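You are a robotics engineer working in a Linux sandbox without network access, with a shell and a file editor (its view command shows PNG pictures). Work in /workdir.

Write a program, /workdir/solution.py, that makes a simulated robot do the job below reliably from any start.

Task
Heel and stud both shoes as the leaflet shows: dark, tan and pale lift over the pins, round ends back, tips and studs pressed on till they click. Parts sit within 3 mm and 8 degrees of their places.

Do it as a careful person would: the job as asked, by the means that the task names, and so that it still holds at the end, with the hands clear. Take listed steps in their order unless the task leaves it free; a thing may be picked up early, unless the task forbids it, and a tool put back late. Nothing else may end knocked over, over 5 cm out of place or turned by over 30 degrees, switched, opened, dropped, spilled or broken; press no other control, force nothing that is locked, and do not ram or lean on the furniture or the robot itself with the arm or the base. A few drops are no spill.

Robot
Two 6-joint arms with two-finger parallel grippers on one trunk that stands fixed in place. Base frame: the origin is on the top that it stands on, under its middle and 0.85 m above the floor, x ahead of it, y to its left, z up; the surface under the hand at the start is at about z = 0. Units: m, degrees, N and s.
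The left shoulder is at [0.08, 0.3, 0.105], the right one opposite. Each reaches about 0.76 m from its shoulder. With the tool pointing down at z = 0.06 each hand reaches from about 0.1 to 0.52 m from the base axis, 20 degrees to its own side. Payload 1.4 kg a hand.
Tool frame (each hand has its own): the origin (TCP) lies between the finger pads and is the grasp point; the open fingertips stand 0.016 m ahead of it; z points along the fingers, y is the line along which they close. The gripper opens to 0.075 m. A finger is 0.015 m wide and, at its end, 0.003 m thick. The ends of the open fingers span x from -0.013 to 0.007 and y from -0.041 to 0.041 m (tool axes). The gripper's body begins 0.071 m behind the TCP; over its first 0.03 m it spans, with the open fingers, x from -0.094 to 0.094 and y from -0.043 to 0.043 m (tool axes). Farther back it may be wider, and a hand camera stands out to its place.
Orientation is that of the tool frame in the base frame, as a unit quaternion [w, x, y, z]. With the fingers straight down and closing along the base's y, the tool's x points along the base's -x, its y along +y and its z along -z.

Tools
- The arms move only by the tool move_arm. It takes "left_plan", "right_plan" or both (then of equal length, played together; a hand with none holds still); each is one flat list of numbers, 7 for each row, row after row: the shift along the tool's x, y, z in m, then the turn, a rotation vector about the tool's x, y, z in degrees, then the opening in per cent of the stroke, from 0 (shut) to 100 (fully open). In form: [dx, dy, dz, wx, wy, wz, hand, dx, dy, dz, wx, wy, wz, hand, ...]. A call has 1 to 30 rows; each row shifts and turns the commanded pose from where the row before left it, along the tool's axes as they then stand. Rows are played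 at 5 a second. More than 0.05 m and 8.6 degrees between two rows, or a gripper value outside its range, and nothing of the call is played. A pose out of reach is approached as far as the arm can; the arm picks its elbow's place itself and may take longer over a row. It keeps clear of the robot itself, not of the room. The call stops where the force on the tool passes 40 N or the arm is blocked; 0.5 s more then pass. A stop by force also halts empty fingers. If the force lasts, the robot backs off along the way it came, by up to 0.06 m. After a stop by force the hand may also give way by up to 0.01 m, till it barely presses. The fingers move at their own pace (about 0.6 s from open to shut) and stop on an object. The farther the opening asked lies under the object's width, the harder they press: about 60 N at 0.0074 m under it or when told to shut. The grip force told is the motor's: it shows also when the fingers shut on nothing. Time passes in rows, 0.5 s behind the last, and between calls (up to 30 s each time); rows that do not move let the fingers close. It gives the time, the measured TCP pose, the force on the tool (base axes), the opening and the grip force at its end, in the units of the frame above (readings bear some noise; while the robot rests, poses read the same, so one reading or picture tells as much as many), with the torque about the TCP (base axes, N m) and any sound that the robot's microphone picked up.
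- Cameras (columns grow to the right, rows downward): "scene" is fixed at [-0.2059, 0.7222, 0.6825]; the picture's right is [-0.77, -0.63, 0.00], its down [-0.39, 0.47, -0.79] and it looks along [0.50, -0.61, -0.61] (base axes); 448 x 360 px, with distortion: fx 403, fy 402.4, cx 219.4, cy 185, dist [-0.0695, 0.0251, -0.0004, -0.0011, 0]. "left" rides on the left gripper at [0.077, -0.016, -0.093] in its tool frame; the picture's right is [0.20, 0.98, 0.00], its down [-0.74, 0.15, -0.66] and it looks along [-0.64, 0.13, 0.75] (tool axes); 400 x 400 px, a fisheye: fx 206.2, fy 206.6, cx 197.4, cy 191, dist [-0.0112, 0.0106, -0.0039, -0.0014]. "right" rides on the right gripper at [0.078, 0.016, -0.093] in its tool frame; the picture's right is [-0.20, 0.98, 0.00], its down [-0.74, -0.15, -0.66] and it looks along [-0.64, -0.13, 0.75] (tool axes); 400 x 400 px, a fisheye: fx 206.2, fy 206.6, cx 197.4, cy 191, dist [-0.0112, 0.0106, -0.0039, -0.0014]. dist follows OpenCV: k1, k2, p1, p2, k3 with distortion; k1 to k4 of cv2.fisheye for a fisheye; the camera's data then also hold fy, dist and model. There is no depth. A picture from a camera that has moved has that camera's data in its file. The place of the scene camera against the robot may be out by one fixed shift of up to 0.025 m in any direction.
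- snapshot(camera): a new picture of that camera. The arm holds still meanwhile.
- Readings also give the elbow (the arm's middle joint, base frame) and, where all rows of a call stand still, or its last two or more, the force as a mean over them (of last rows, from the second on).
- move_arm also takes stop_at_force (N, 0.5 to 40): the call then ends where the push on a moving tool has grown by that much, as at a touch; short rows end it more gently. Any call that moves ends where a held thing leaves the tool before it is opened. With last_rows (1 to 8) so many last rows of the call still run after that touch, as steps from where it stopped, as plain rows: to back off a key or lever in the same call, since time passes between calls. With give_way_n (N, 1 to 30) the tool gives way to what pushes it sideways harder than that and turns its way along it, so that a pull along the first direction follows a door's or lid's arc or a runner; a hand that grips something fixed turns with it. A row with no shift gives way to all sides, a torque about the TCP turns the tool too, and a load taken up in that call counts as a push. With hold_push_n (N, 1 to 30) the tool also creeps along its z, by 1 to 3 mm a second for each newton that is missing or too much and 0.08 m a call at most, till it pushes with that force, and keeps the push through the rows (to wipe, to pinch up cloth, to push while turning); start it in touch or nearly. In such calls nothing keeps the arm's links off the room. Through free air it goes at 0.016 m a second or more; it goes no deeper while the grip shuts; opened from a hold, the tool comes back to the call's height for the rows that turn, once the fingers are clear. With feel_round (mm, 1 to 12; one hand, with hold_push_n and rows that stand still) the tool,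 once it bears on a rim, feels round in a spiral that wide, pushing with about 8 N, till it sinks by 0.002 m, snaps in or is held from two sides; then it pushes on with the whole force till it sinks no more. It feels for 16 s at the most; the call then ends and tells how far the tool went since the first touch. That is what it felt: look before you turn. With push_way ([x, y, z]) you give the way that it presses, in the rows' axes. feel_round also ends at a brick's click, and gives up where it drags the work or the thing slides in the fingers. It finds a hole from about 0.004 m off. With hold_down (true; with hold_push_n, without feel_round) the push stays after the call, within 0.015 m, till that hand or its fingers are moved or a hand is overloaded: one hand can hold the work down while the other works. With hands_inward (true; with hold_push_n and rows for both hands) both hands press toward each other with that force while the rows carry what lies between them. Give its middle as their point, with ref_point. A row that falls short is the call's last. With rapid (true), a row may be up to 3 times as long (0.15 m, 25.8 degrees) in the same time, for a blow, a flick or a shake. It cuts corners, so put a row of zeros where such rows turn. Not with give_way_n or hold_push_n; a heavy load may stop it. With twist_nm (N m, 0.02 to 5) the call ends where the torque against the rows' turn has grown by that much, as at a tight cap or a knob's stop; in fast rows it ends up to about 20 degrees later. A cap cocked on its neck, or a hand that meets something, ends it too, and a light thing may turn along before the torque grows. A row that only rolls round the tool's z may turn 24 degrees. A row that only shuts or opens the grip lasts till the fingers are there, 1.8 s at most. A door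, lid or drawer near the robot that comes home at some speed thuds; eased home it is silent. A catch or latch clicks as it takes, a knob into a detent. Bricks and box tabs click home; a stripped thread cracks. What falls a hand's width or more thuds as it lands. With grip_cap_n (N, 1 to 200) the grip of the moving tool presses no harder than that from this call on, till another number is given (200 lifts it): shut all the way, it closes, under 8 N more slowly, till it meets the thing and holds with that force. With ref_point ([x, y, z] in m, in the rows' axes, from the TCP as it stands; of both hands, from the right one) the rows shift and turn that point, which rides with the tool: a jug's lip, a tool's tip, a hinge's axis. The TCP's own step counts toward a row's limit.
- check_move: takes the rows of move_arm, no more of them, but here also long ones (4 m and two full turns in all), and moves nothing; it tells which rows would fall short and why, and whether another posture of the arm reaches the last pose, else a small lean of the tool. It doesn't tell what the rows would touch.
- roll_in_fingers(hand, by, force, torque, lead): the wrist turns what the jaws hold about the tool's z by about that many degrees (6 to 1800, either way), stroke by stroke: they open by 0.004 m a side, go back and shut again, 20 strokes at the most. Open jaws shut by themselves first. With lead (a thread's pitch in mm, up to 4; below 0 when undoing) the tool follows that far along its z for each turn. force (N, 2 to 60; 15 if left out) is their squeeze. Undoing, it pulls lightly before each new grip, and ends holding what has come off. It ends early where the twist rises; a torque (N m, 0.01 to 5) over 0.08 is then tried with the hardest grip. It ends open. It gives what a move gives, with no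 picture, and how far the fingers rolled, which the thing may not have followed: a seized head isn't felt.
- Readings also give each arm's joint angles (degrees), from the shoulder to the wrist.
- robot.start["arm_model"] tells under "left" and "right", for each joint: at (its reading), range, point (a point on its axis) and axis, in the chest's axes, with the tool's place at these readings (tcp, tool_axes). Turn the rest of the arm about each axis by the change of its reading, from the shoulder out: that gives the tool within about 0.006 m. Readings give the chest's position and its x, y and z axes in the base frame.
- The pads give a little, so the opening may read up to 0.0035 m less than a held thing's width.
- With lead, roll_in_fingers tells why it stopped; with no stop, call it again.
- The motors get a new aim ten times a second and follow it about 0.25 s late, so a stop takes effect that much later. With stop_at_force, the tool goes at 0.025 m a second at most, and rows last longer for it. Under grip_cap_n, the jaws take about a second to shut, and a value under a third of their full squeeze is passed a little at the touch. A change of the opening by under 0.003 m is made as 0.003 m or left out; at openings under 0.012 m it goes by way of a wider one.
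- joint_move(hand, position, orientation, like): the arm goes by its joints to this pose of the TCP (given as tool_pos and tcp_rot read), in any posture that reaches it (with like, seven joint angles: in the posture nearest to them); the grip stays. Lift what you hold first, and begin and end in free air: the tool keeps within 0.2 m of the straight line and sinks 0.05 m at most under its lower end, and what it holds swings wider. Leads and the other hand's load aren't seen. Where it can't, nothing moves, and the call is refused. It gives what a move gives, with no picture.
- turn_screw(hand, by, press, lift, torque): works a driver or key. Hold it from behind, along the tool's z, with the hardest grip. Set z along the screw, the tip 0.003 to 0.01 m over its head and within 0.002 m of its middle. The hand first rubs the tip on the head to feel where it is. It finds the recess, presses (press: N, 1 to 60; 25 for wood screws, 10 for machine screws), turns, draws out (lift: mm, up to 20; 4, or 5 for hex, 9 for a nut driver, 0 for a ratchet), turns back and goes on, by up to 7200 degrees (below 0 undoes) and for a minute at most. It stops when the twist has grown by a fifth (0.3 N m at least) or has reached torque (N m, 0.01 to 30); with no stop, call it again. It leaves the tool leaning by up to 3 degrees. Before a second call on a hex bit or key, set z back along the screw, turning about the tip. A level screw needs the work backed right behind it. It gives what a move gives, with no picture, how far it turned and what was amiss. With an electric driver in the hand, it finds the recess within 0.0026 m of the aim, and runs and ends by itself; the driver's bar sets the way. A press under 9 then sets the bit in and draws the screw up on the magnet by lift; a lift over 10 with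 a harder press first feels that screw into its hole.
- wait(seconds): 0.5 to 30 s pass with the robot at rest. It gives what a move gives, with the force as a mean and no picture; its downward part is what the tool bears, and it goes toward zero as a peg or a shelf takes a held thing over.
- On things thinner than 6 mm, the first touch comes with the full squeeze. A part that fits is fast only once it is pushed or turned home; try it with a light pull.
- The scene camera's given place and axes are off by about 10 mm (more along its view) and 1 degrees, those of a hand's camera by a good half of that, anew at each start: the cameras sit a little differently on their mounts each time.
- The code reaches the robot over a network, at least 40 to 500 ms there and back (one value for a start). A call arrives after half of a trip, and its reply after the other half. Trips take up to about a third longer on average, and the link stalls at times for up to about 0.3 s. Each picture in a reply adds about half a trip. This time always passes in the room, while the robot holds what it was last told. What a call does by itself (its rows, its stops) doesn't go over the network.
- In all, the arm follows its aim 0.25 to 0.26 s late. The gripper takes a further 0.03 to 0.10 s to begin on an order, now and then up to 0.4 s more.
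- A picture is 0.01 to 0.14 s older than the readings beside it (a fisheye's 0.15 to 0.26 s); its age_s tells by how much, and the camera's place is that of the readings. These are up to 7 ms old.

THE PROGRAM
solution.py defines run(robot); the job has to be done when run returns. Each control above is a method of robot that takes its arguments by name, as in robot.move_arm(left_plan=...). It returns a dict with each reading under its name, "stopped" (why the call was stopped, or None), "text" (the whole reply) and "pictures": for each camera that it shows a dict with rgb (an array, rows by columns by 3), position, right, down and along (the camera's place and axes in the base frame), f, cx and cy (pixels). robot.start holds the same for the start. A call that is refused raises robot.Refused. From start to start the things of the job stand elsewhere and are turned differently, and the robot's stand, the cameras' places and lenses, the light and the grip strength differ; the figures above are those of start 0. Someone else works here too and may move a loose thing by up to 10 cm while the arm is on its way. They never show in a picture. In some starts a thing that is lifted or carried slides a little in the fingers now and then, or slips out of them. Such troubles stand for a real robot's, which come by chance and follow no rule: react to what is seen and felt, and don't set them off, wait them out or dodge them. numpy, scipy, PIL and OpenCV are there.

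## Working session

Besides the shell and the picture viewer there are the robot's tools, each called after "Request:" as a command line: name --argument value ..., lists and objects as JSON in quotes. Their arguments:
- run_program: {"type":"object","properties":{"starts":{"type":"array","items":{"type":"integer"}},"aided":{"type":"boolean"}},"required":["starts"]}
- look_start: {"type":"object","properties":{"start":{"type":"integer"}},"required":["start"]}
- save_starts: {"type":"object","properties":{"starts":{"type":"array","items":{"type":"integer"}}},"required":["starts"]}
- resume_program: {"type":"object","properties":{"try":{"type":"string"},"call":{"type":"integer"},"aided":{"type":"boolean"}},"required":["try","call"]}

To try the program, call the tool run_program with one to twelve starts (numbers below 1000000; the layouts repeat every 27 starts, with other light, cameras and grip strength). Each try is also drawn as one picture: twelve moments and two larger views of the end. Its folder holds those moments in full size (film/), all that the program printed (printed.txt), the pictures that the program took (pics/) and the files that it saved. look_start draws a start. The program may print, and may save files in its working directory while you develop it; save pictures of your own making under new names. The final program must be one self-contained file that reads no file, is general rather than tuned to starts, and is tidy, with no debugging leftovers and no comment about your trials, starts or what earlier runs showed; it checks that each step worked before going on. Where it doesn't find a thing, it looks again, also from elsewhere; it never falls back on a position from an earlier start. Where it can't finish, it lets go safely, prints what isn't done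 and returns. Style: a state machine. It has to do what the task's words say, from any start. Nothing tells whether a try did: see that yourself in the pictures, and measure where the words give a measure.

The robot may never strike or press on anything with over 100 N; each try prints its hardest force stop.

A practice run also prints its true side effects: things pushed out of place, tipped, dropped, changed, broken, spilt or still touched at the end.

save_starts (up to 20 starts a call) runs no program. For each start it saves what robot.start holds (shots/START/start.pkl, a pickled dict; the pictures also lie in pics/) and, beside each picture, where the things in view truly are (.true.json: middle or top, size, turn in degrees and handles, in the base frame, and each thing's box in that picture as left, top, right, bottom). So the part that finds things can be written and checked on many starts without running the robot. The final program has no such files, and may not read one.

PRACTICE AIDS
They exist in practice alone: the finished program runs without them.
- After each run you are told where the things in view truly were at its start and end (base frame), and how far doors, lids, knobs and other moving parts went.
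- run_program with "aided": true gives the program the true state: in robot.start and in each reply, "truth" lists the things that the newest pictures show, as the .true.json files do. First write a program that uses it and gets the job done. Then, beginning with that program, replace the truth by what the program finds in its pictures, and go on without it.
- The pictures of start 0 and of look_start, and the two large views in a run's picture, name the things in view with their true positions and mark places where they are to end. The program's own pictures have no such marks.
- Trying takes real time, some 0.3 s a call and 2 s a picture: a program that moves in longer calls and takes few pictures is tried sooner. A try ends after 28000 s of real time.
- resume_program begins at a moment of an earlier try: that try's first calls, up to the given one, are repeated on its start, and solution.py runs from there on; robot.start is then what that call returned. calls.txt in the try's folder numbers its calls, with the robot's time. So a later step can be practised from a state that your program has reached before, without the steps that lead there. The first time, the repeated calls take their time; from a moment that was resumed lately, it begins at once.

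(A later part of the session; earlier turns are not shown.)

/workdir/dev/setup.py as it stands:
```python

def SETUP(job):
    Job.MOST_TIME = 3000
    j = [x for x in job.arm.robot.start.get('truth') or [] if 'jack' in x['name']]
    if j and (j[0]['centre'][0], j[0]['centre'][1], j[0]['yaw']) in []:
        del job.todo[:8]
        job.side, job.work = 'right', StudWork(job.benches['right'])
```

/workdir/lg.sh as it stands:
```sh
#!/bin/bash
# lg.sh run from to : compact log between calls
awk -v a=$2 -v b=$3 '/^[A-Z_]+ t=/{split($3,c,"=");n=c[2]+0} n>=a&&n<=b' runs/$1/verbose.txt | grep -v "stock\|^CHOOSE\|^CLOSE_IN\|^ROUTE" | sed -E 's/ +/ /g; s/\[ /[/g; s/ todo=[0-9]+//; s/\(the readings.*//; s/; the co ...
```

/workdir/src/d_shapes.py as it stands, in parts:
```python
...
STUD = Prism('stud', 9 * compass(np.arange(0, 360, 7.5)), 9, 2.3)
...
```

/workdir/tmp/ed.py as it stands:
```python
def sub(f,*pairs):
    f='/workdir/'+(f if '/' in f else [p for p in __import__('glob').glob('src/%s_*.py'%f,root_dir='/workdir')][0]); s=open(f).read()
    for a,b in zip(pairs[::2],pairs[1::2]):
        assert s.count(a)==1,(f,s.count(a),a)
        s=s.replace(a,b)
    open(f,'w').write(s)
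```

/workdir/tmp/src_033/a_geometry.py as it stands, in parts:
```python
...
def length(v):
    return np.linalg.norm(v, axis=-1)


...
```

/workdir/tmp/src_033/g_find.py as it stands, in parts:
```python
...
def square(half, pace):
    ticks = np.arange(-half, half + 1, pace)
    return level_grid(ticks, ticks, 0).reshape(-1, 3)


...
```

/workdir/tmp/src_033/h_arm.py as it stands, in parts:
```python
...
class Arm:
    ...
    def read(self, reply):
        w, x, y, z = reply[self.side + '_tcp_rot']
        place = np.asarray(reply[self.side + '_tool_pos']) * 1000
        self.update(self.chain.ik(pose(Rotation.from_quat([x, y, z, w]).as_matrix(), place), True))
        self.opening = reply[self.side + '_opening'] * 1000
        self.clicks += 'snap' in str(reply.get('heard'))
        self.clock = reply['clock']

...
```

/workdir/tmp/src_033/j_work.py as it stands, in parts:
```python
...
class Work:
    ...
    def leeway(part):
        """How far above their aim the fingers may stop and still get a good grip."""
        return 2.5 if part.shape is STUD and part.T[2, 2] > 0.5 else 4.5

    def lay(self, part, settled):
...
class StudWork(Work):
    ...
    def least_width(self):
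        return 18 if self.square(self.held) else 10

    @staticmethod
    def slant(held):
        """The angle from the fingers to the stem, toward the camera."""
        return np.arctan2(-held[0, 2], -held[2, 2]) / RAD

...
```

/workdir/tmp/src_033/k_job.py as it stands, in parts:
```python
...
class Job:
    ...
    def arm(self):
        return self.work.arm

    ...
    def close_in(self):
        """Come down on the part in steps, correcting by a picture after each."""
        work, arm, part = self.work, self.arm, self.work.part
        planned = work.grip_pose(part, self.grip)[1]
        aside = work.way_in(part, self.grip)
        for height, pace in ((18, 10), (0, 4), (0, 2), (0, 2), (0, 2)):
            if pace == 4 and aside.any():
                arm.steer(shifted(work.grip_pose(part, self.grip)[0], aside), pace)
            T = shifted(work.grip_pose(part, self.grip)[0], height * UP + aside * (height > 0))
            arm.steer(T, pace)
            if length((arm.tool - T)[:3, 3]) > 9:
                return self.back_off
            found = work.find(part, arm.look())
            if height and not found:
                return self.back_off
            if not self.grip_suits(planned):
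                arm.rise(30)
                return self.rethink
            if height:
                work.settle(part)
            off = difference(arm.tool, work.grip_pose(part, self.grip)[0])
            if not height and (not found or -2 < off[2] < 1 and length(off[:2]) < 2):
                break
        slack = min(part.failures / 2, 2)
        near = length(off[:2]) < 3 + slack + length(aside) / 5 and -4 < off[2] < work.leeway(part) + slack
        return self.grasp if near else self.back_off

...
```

```bash
cd /workdir && cat tmp/ed.py && cat mode.sh build.sh && cat src/d_shapes.py | head -120
```

```text
def sub(f,*pairs):
    f='/workdir/'+(f if '/' in f else [p for p in __import__('glob').glob('src/%s_*.py'%f,root_dir='/workdir')][0]); s=open(f).read()
    for a,b in zip(pairs[::2],pairs[1::2]):
        assert s.count(a)==1,(f,s.count(a),a)
        s=s.replace(a,b)
    open(f,'w').write(s)
#!/bin/bash
# mode.sh MOST_TIME layout...  : practice build; the named layouts skip to the studs
python3 - "$@" <<'P'
import sys,json
keys=[]
for n in sys.argv[2:]:
    t=json.load(open(f'/workdir/shots/{int(n)%27}/pics/000_scene.true.json'))['things']
    j=[x for x in t if 'jack' in x['name']][0]; keys.append((j['centre'][0],j['centre'][1],j['yaw']))
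open('/workdir/dev/setup.py','w').write(f'''
def SETUP(job):
    Job.MOST_TIME = {sys.argv[1]}
    j = [x for x in job.arm.robot.start.get('truth') or [] if 'jack' in x['name']]
    if j and (j[0]['centre'][0], j[0]['centre'][1], j[0]['yaw']) in {keys}:
        del job.todo[:8]
        job.side, job.work = 'right', StudWork(job.benches['right'])
''')
P
/workdir/build.sh dev/hook.py dev/setup.py
#!/bin/bash
# ./build.sh            -> clean solution.py ; ./build.sh dev/hook.py [more] -> practice build
cd /workdir; cat src/*.py "$@" > solution.py; python3 -m py_compile solution.py


# ---------------------------------------------------------------------------- shapes
# A shape gives the edge points (with their tangents and a direction toward their outer side) and the
# rims of the holes that an eye at a given place sees, and says how its edges stand out in a picture.

CIRCLE = compass(np.arange(0, 360, 30))


def along_line(nodes, spacing):
    """Evenly spread points of a polyline, with their tangents."""
    run = np.r_[0, np.cumsum(length(np.diff(nodes, axis=0)))]
    count = int(run[-1] / spacing)
    places = (np.arange(count) + 0.5) * run[-1] / count
    before, points, after = (np.stack([np.interp(places + d, run, c) for c in nodes.T], -1) for d in (-0.5, 0, 0.5))
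    return points, unit(after - before)


def brighter_outside(inner, outer, far_inner, far_outer):
    return (outer - inner).mean(-1)


class Fingers:
    """The hand's own fingers, which show how its camera is mounted."""
    HOLE_NOISE = HOLE_REACH = 0
    NOISE = 0.6 ** 2 * np.eye(6)
    contrast = staticmethod(brighter_outside)

    def __init__(self, opening):
        points, tangents = along_line(Hand.EDGE + Y * opening / 2, 2.5)
        self.back = np.tile(points[:, 0] < -3, 2)
        outward = points - [-5, opening / 2 + 3, -15]
        self.points, self.tangents, self.outward = (np.vstack([a, a * [1, -1, 1]]) for a in (points, tangents, outward))

    def edges(self, eye):
        seen = ~self.back | ((self.points[:, 1] - eye[1]) * np.sign(self.points[:, 1]) > 8)
        return self.points[seen], self.tangents[seen], self.outward[seen]

    def holes(self, eye):
        return []


class Prism:
    """A part with upright sides.  Its origin is at half height, between its holes if it has any."""
    HOLE_NOISE, HOLE_REACH, BEVEL = 0.25, 5, 0.33

    def __init__(self, name, outline, height, spacing, bores=()):
        self.name, self.height = name, height
        rim, self.tangents = along_line(np.vstack([outline, outline[:1]]), spacing)
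        self.normals = np.cross(self.tangents, UP)
        self.rim = rim - self.BEVEL * self.normals
        self.low, self.high = outline.min(0), outline.max(0)
        self.middle = (self.low + self.high) / 2
        self.radius = length(outline - self.middle).max()
        self.corners = np.vstack([outline + UP * height / 2, outline - UP * height / 2])
        self.bores = [np.array([x, 0, height / 2]) + 2.75 * CIRCLE for x in bores]

    def edges(self, eye):
        facing = ((eye - self.rim) * self.normals).sum(1) > 0
        points, tangents = [], []
        for side in (1, -1):
            seen = facing != (side * eye[2] > self.height / 2)
            points.append(self.rim[seen] + side * UP * (self.height / 2 - self.BEVEL))
            tangents.append(self.tangents[seen])
        if abs(unit(eye)[2]) < 0.85:
            for ends in (np.argmin, np.argmax):
                sideways = (self.corners @ unit(np.cross(UP, eye))) / length(self.corners - eye)
                points.append(self.corners[ends(sideways)] * [1, 1, 0] + np.outer([-0.2, 0.2], UP * self.height))
                tangents.append([UP, UP])
        points = np.vstack(points)
        return points, np.vstack(tangents), points - self.middle

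    def holes(self, eye):
        return self.bores if unit(eye)[2] > 0.3 else []

    def contrast(self, inner, outer, far_inner, far_outer):
        if self in (TAN, PALE):
            step = outer - inner
            return np.abs(step.mean(-1)) + 1.5 * length(step - step.mean(-1, keepdims=True))
        return 0.75 * (tint(outer) - tint(inner)) * np.clip(4 - 5 * tint(far_inner) / (tint(far_outer) + 1), 0, 1)


def heel_shape(name, radius, height, bores=(-11.5, 11.5)):
    """Round at the back, flat toward +x."""
    arc = compass(np.linspace(90, 270, 25)) * radius
    return Prism(name, np.vstack([arc, [[28, -radius, 0], [28, radius, 0]]]) - 0.2 * X, height, 4.0, bores)


HEELS = DARK, TAN, PALE, TIP = (heel_shape('dark lift', 28.85, 10), heel_shape('tan lift', 27, 10),
                                heel_shape('pale lift', 25, 10), heel_shape('tip', 23, 8.5, ()))
STUD = Prism('stud', 9 * compass(np.arange(0, 360, 7.5)), 9, 2.3)
STEM_END = np.array([0, 0, -11.5])


class Jack:
    """The two shoes on their jack, toes toward +x, origin on the table, with what is already fitted.

    SEAM is where the red upper meets the sole: place along the shoe, inner and outer half-width, and height.
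    """
    HOLE_NOISE, HOLE_REACH = 0.15, 0
    SPAN, SOLE, SEAT, PINS, PIN_TOP = 99.85, 135.15, 105.0, -87.0, 140.0
    BASE = np.array([[-91, -136, -20], [91, 136, 12]])
    HOLES = np.array([[x, side * y, 135.15] for side in (1, -1) for x, y in ((67, 18), (25, 21))])
    SEAM = np.array([
        [-117.6, 0, 0, 97.5], [-116, 6.5, 6.5, 97.5], [-113.1, 12.3, 12.3, 97.5], [-109.4, 17.4, 17.4, 97.3],
        [-104.7, 21.5, 21.5, 97.3], [-99.6, 25, 25, 97.4], [-93.7, 27.1, 27.1, 97.5], [-87.4, 28.6, 28.6, 97.5],
        [-80, 28.9, 28.9, 97.5], [-72, 29, 29, 97.5], [-64, 28.2, 28.2, 97.5], [-55, 27.4, 27.4, 97.4],
        [-48.1, 27.3, 27.3, 101.2], [-40.1, 27, 27, 106.2], [-24, 29.4, 29.4, 115.6], [-16, 31.4, 31.4, 120.2],
        [-4.4, 34.7, 34.7, 127.4], [8, 37.7, 37.7, 127.4], [16, 39.3, 39.2, 127.4], [27, 40.9, 40.2, 127.4],
        [36, 41.6, 40, 127.4], [49, 41.5, 38.6, 127.4], [57, 40.9, 36.9, 127.4], [73, 38.6, 31.8, 127.4],
        [90, 33.4, 23.2, 127.4], [99, 29.4, 17, 127.4], [108, 21.4, 10.8, 127.4], [115.5, 12, 2, 127.4]])

    def __init__(self):
        along, inner, outer, height = self.SEAM.T
        points, tangents = along_line(np.vstack([np.c_[along, outer, height], np.c_[along, -inner, height][::-1]]), 5.0)
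        self.points = np.vstack([(points + Y * self.SPAN) * [1, shoe, 1] for shoe in (1, -1)])
        self.tangents = np.vstack([tangents * [shoe, 1, shoe] for shoe in (1, -1)])
        self.normals = unit(np.cross(UP, self.tangents))
        self.fitted = []
```

```bash
cd /workdir && cat src/h_arm.py
```

```text
# ---------------------------------------------------------------------------- moving an arm

class Stopped(Exception):
    """A move ended before its last row."""

    @property
    def struck(self):
        return 'force' in str(self) or 'blocked' in str(self)

    @property
    def short(self):
        return str(self) == 'fell short'


class Arm:
    """One arm with its camera.  The joints are soft, so aims lead the wanted readings by their friction."""
    LAG, LAG_PER_LOAD = np.array([[0.22, 0.19, 0.15, 0.36, 0.26, 0.27], [0, 0.08, 0.1, 0.26, 1.2, 0]])
    GIVE = 1 / np.array([64, 64, 64, 8, 8, 8]) / RAD
    ROW_SHIFT, ROW_TURN = 45.0, 8.2

    def __init__(self, robot, side):
        self.robot, self.side = robot, side
        self.chain = Chain(side)
        self.belief = Belief(self.chain)
        self.friction = np.ones(6)
        self.q, self.way = None, np.zeros(6)
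        self.grip, self.clicks = Hand.STROKE, 0
        self.read(robot.start)
        told = (inv(self.chain.fk(self.q)) @ View(robot.start['pictures'][side]).read)[:3, 3]
        if length(told - self.chain.camera[:3, 3]) > 2.5:
            self.chain.camera[:3, 3] = told
        self.aim, self.trail = self.q.copy(), [self.q.copy()]

    @property
    def tool(self):
        return self.belief.tool(self.q, self.way)

    @property
    def camera(self):
        return self.tool @ self.belief.mount()

    def read(self, reply):
        w, x, y, z = reply[self.side + '_tcp_rot']
        place = np.asarray(reply[self.side + '_tool_pos']) * 1000
        self.update(self.chain.ik(pose(Rotation.from_quat([x, y, z, w]).as_matrix(), place), True))
        self.opening = reply[self.side + '_opening'] * 1000
        self.clicks += 'snap' in str(reply.get('heard'))
        self.clock = reply['clock']

    def update(self, q):
        if self.q is not None:
            travel = np.where(np.abs(q - self.q) > 0.1, q - self.q, 0)
            self.way = np.clip(self.way + travel / 0.17, -1, 1)
            self.belief.wander(travel)
        self.q = q

    def look(self):
        """Take a picture, and another if the arm had not yet come to rest."""
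        for _ in range(3):
            view, before = View(self.robot.snapshot(camera=self.side)['pictures'][self.side]), self.q
            self.update(self.chain.ik(view.read @ inv(self.chain.camera), True))
            if np.abs(self.q - before).max() < 0.6:
                break
        view.pose = self.camera
        for finger in Hand.fingers(self.opening):
            view.free &= ~view.cover(apply(inv(self.belief.mount()), finger), 2)
        return view

    def plan(self, aims):
        poses = [self.chain.fk(q) for q in aims]
        steps = [inv(before) @ after for before, after in zip(poses, poses[1:])]
        return [float(value) for step in steps
                for value in (*step[:3, 3] / 1000, *rotvec(step[:3, :3]), 100 * self.grip / Hand.STROKE)]

    def play(self, aims, grip=None, **options):
        """Command these joint angles, one a row, and an opening in mm."""
        self.grip = self.grip if grip is None else float(np.clip(grip, 0, Hand.STROKE))
        aims = self.ramp([self.aim, *aims], self.ROW_SHIFT + 4, self.ROW_TURN + 0.3)
        for first in range(0, len(aims), 30):
            rows = [self.aim, *aims[first:first + 30]]
            reply = self.robot.move_arm(**{self.side + '_plan': self.plan(rows)}, **options)
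            self.read(reply)
            short = 'out of reach' in reply['text']
            done = np.argmin(length(np.array(rows) - self.q)) if reply['stopped'] or short else len(rows)
            self.aim = self.q.copy() if reply['stopped'] or short else rows[-1]
            self.trail = self.trail[-90:] + rows[1:done]
            if short and not reply['stopped']:
                self.anchor()
            if reply['stopped'] or short and len(rows) > 2:
                raise Stopped(reply['stopped'] or 'fell short')

    def retreat(self, far):
        """Go back along the way that the arm came, till the tool is this far from here."""
        here, back = self.chain.fk(self.q)[:3, 3], [self.aim]
        while self.trail and length(self.chain.fk(back[-1])[:3, 3] - here) < far:
            back.append(self.trail.pop())
        trail = list(self.trail)
        try:
            self.play(back)
        finally:
            self.trail = trail

    def ramp(self, corners, shift=ROW_SHIFT, turn=ROW_TURN):
        """Joint angles that lead through the corners in steps no longer than given, without the first."""
        rows = []
        for a, b in zip(corners, corners[1:]):
            count = 1
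            while True:
                poses = [self.chain.fk(q) for q in np.linspace(a, b, count + 1)]
                steps = np.array([difference(T, S) for S, T in zip(poses, poses[1:])])
                excess = max(length(steps[:, :3]).max() / shift, length(steps[:, 3:]).max() / turn)
                if excess <= 1:
                    break
                count = max(count + 1, int(count * excess))
            rows += list(np.linspace(a, b, count + 1)[1:])
        return rows

    def usual_lag(self, q):
        return self.LAG + self.LAG_PER_LOAD * np.abs(self.chain.weight(q))

    def leading(self, path):
        """The aims that make the readings follow a path of joint angles, and the way that each joint turns last."""
        last, way, lead, aims = self.q, self.way, self.aim - self.q, []
        least, spare = self.friction * self.usual_lag(path[-1]), 0.6 * (np.abs(path[-1] - self.q).max() < 2.5)
        lag = np.clip(lead, [-least - spare, least], [-least, least + spare])
        for q in path:
            turning = np.abs(q - last) > 0.12
            way = np.where(turning, np.sign(q - last), way)
            last = np.where(turning, q, last)
            lead = np.where(turning, np.where(way > 0, lag[1], lag[0]), lead)
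            aims.append(last + lead - self.belief.x[Belief.PLAY] * way * (last != self.q))
        return aims, way

    def follow(self, path, grip=None):
        """Go along a path of joint angles, come to rest at its end, and learn the joints' friction from that."""
        start, (aims, way) = self.q, self.leading(path)
        self.play(aims + aims[-1:], grip)
        seen = np.clip(way * (self.aim - self.q) / self.usual_lag(path[-1]), 0.2, 1.9)
        self.friction += 0.1 * (seen - self.friction) * ((path[-1] - start) * way > 1)
        self.way = way

    def line(self, T, pace, start=None):
        """Joint angles along the straight way to the true tool pose T."""
        start = self.tool if start is None else start
        d = difference(T, start)
        count = int(max(length(d[:3]) / pace, length(d[3:]) / 7)) + 1
        path = [self.belief.joints(moved(start, d * (k + 1) / count)) for k in range(count)]
        return [np.clip(q, Chain.LOW + 2, Chain.HIGH - 2) for q in path if q is not None] or [self.q]

    def steer(self, T, pace=12.0, grip=None):
        self.follow(self.line(T, pace), grip)

    def anchor(self):
        """Tie the commanded pose, which drifts from call to call, to the aim again."""
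        T, before = self.chain.fk(self.aim), self.q
        x, y, z, w = Rotation.from_matrix(T[:3, :3]).as_quat()
        with suppress(self.robot.Refused):
            self.read(self.robot.joint_move(hand=self.side, position=(T[:3, 3] / 1000).tolist(),
                                            orientation=[w, x, y, z]))
        if np.abs(self.q - before).max() > 0.6:
            self.read(self.robot.wait(seconds=0.5))

    def objection(self, aims):
        """What the robot says about playing these aims."""
        try:
            return self.robot.check_move(**{self.side + '_plan': self.plan([self.aim, *aims])})['text']
        except self.robot.Refused:
            return ''

    def passes(self, path):
        """Whether the robot would let the arm follow a path of joint angles."""
        aims, pace = self.leading(path)[0], (len(path) + 29) // 30
        return 'fall short' not in self.objection(aims[::-pace][::-1])

    def allows(self, poses):
        """Whether the robot would let the tool pass through these true poses, once it is at the first."""
        path = [self.belief.joints(T) for T in poses]
        if any(q is None for q in path):
            return False
        text = self.objection([*np.linspace(self.aim, path[0], 4)[1:], *path[1:]])
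        return not any(f'row {row}:' in text for row in range(3, 3 + len(poses)))

    def pushing(self, q, at, force):
        """The aim that makes the tool point `at` push with a force while the joints stand at q."""
        return q + self.GIVE * self.chain.torques(q, at, force)

    def rise(self, height, pace=15.0, grip=None):
        """Go up or down.  An arm that is nearly stretched draws in as it rises."""
        inward = unit((self.chain.base - self.tool[:3, 3]) * [1, 1, 0])
        for share in (0, 0.25, 0.5):
            T = shifted(self.tool, height * UP + share * max(height, 0) * inward)
            q = self.belief.joints(T)
            if q is not None and q[2] > 33:
                break
        self.steer(T, pace, grip)

    def wobble(self, at, down, around):
        """Bear down on the tool point `at` while a sideways force goes round, swelling and fading."""
        forces = [around * min(1, (k + 1) / 4, (12 - k) / 4) * compass(72 * k) - down * UP for k in range(13)]
        self.play([self.pushing(self.q, at, force) for force in forces])

    def press(self, at, most):
        """Press down on the tool point `at`, harder and harder till a click is heard, and ease off."""
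        q, clicks = self.q.copy(), self.clicks
        try:
            for force in np.linspace(most / 2, most, 3):
                self.play(self.ramp([self.aim, self.pushing(q, at, -force * UP)], 15, 4))
                if self.clicks > clicks:
                    break
        except Stopped:
            return
        self.play(self.ramp([self.aim, self.pushing(q, at, -2 * UP)], 25, 6))

    def fingers(self, opening, **options):
        self.play([self.aim], opening, **options)
```

```bash
cd /workdir && python3 - <<'P'
exec(open('tmp/ed.py').read())
sub('j','''        """How far above their aim the fingers may stop and still get a good grip."""
        return 2.5 if part.shape is STUD and part.T[2, 2] > 0.5 else 4.5
''','''        """How far above their aim the fingers may stop and still get a grip.  A stud on its head offers its stem."""
        upright = part.T[2, 2] if part.shape is STUD else 0
        return 2.5 if upright > 0.5 else 10 if upright < -0.8 else 4.5
''','''        return 18 if self.square(self.held) else 10
''','''        return 8.5 if abs(self.slant(self.held)) > 120 else 18 if self.square(self.held) else 10
''')
sub('k','''            if length((arm.tool - T)[:3, 3]) > 9:
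''','''            if length((arm.tool - T)[:3, 3]) > max(9, work.leeway(part) + 3):
''')
P
./mode.sh 3000 && python3 tmp/dry.py 0 | tail -3; ./lg.sh 033_start36 700 760 170 | head -70
```

```text
Not done: dark lift on the left shoe, dark lift on the right shoe, tan lift on the left shoe, tan lift on the right shoe, pale lift on the left shoe, pale lift on the right shoe, tip on the left shoe, tip on the right shoe, stud on the left shoe, stud on the left shoe, stud on the left shoe, stud on the left shoe, stud on the right shoe, stud on the right shoe, stud on the right shoe, stud on the right shoe
real 4 robot 43 cpu 5 {}
 locate True o36 #703 [165. -260.4 10. ] off [0.1 0. 20.3] | err [6.9 2.6 5.3] tilt 180/180
RETHINK t=823 call=704
REACH t=823 call=704
 plan stud [165. -260.4 10. ] 87:390/-30
 locate True o36 #709 [165.6 -260.8 9.1] off [-1.4 -0. 54.9] | err [7.6 2.3 4.4] tilt 180/180
 locate True o36 #711 [165.7 -261. 8.8] off [-0.6 -0.1 17.9] | err [7.8 2.1 4.2] tilt 180/180
 settle 8.8 -> 4.7 board 12
BACK_OFF t=834 call=712
REACH t=836 call=713
 plan stud [166.4 -261.3 4.7] 127:342/-15
 locate True o33 #718 [166.2 -261.5 4.7] off [-0.5 0.4 54.3] | err [8.2 1.5 0.1] tilt 180/180
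 locate True o34 #720 [166.2 -261.5 4.8] off [-0.9 -0.2 17.6] | err [8.3 1.5 0.1] tilt 180/180
 settle 4.8 -> 4.6 board 12
 locate True o31 #722 [166.4 -261.5 4.7] off [-1.1 -0.3 6.1] | err [8.5 1.5 0. ] tilt 180/180
 locate True o29 #724 [166.6 -261.4 4.7] off [-3.1 0.6 4.6] | err [8.7 1.6 0. ] tilt 180/180
 locate True o27 #726 [166.6 -261.4 4.7] off [-3.9 0.4 4. ] | err [8.7 1.6 0.1] tilt 180/180
 locate True o27 #728 [166.7 -261.4 4.8] off [-4.1 0.5 3.6] | err [8.8 1.6 0.1] tilt 180/180
BACK_OFF t=852 call=728
REACH t=854 call=729
 plan stud [166.7 -261.4 4.8] 150:318/-30
 locate True o34 #734 [166.4 -261.4 4.8] off [-1.8 1.3 55.6] | err [8.5 1.6 0.1] tilt 180/180
 locate True o31 #736 [166.4 -261.5 4.8] off [-0.8 1.1 18.6] | err [8.5 1.5 0.2] tilt 180/180
 settle 4.8 -> 4.6 board 12
BACK_OFF t=863 call=737
SEARCH t=864 call=738
SEARCH t=864 call=738
REACH t=867 call=742
 plan stud [166.4 -261.5 4.6] 152:330/-15
 locate True o33 #747 [166.2 -261.3 4.6] off [-0.5 1. 53.8] | err [8.4 1.7 -0. ] tilt 180/180
 locate True o36 #749 [166.3 -261.5 4.7] off [-0.9 1. 17.8] | err [8.4 1.5 0.1] tilt 180/180
 settle 4.7 -> 4.6 board 12
BACK_OFF t=877 call=750
SEARCH t=878 call=751
SEARCH t=882 call=755
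REACH t=888 call=759
 plan stud [166.3 -261.6 4.6] 156:342/5
 locate True o30 #764 [166.2 -261.7 4.6] off [-2. -0.7 53.7] | err [8.3 1.3 -0. ] tilt 180/180
```

```bash
cd /workdir && python3 - <<'P'
exec(open('tmp/ed.py').read())
sub('k','''        slack = min(part.failures / 2, 2)
        near = length(off[:2]) < 3 + slack + length(aside) / 5 and -4 < off[2] < work.leeway(part) + slack
''','''        slack, leeway = min(part.failures / 2, 2), work.leeway(part)
        near = length(off[:2]) < max(3, leeway / 2) + slack + length(aside) / 5 and -4 < off[2] < leeway + slack
''')
P
./mode.sh 3000 && python3 tmp/dry.py 0 | tail -1; rm -rf tmp/src_034; cp -r src tmp/src_034; cat dev/setup.py
```

```text
real 4 robot 43 cpu 5 {}

def SETUP(job):
    Job.MOST_TIME = 3000
    j = [x for x in job.arm.robot.start.get('truth') or [] if 'jack' in x['name']]
    if j and (j[0]['centre'][0], j[0]['centre'][1], j[0]['yaw']) in []:
        del job.todo[:8]
        job.side, job.work = 'right', StudWork(job.benches['right'])
```

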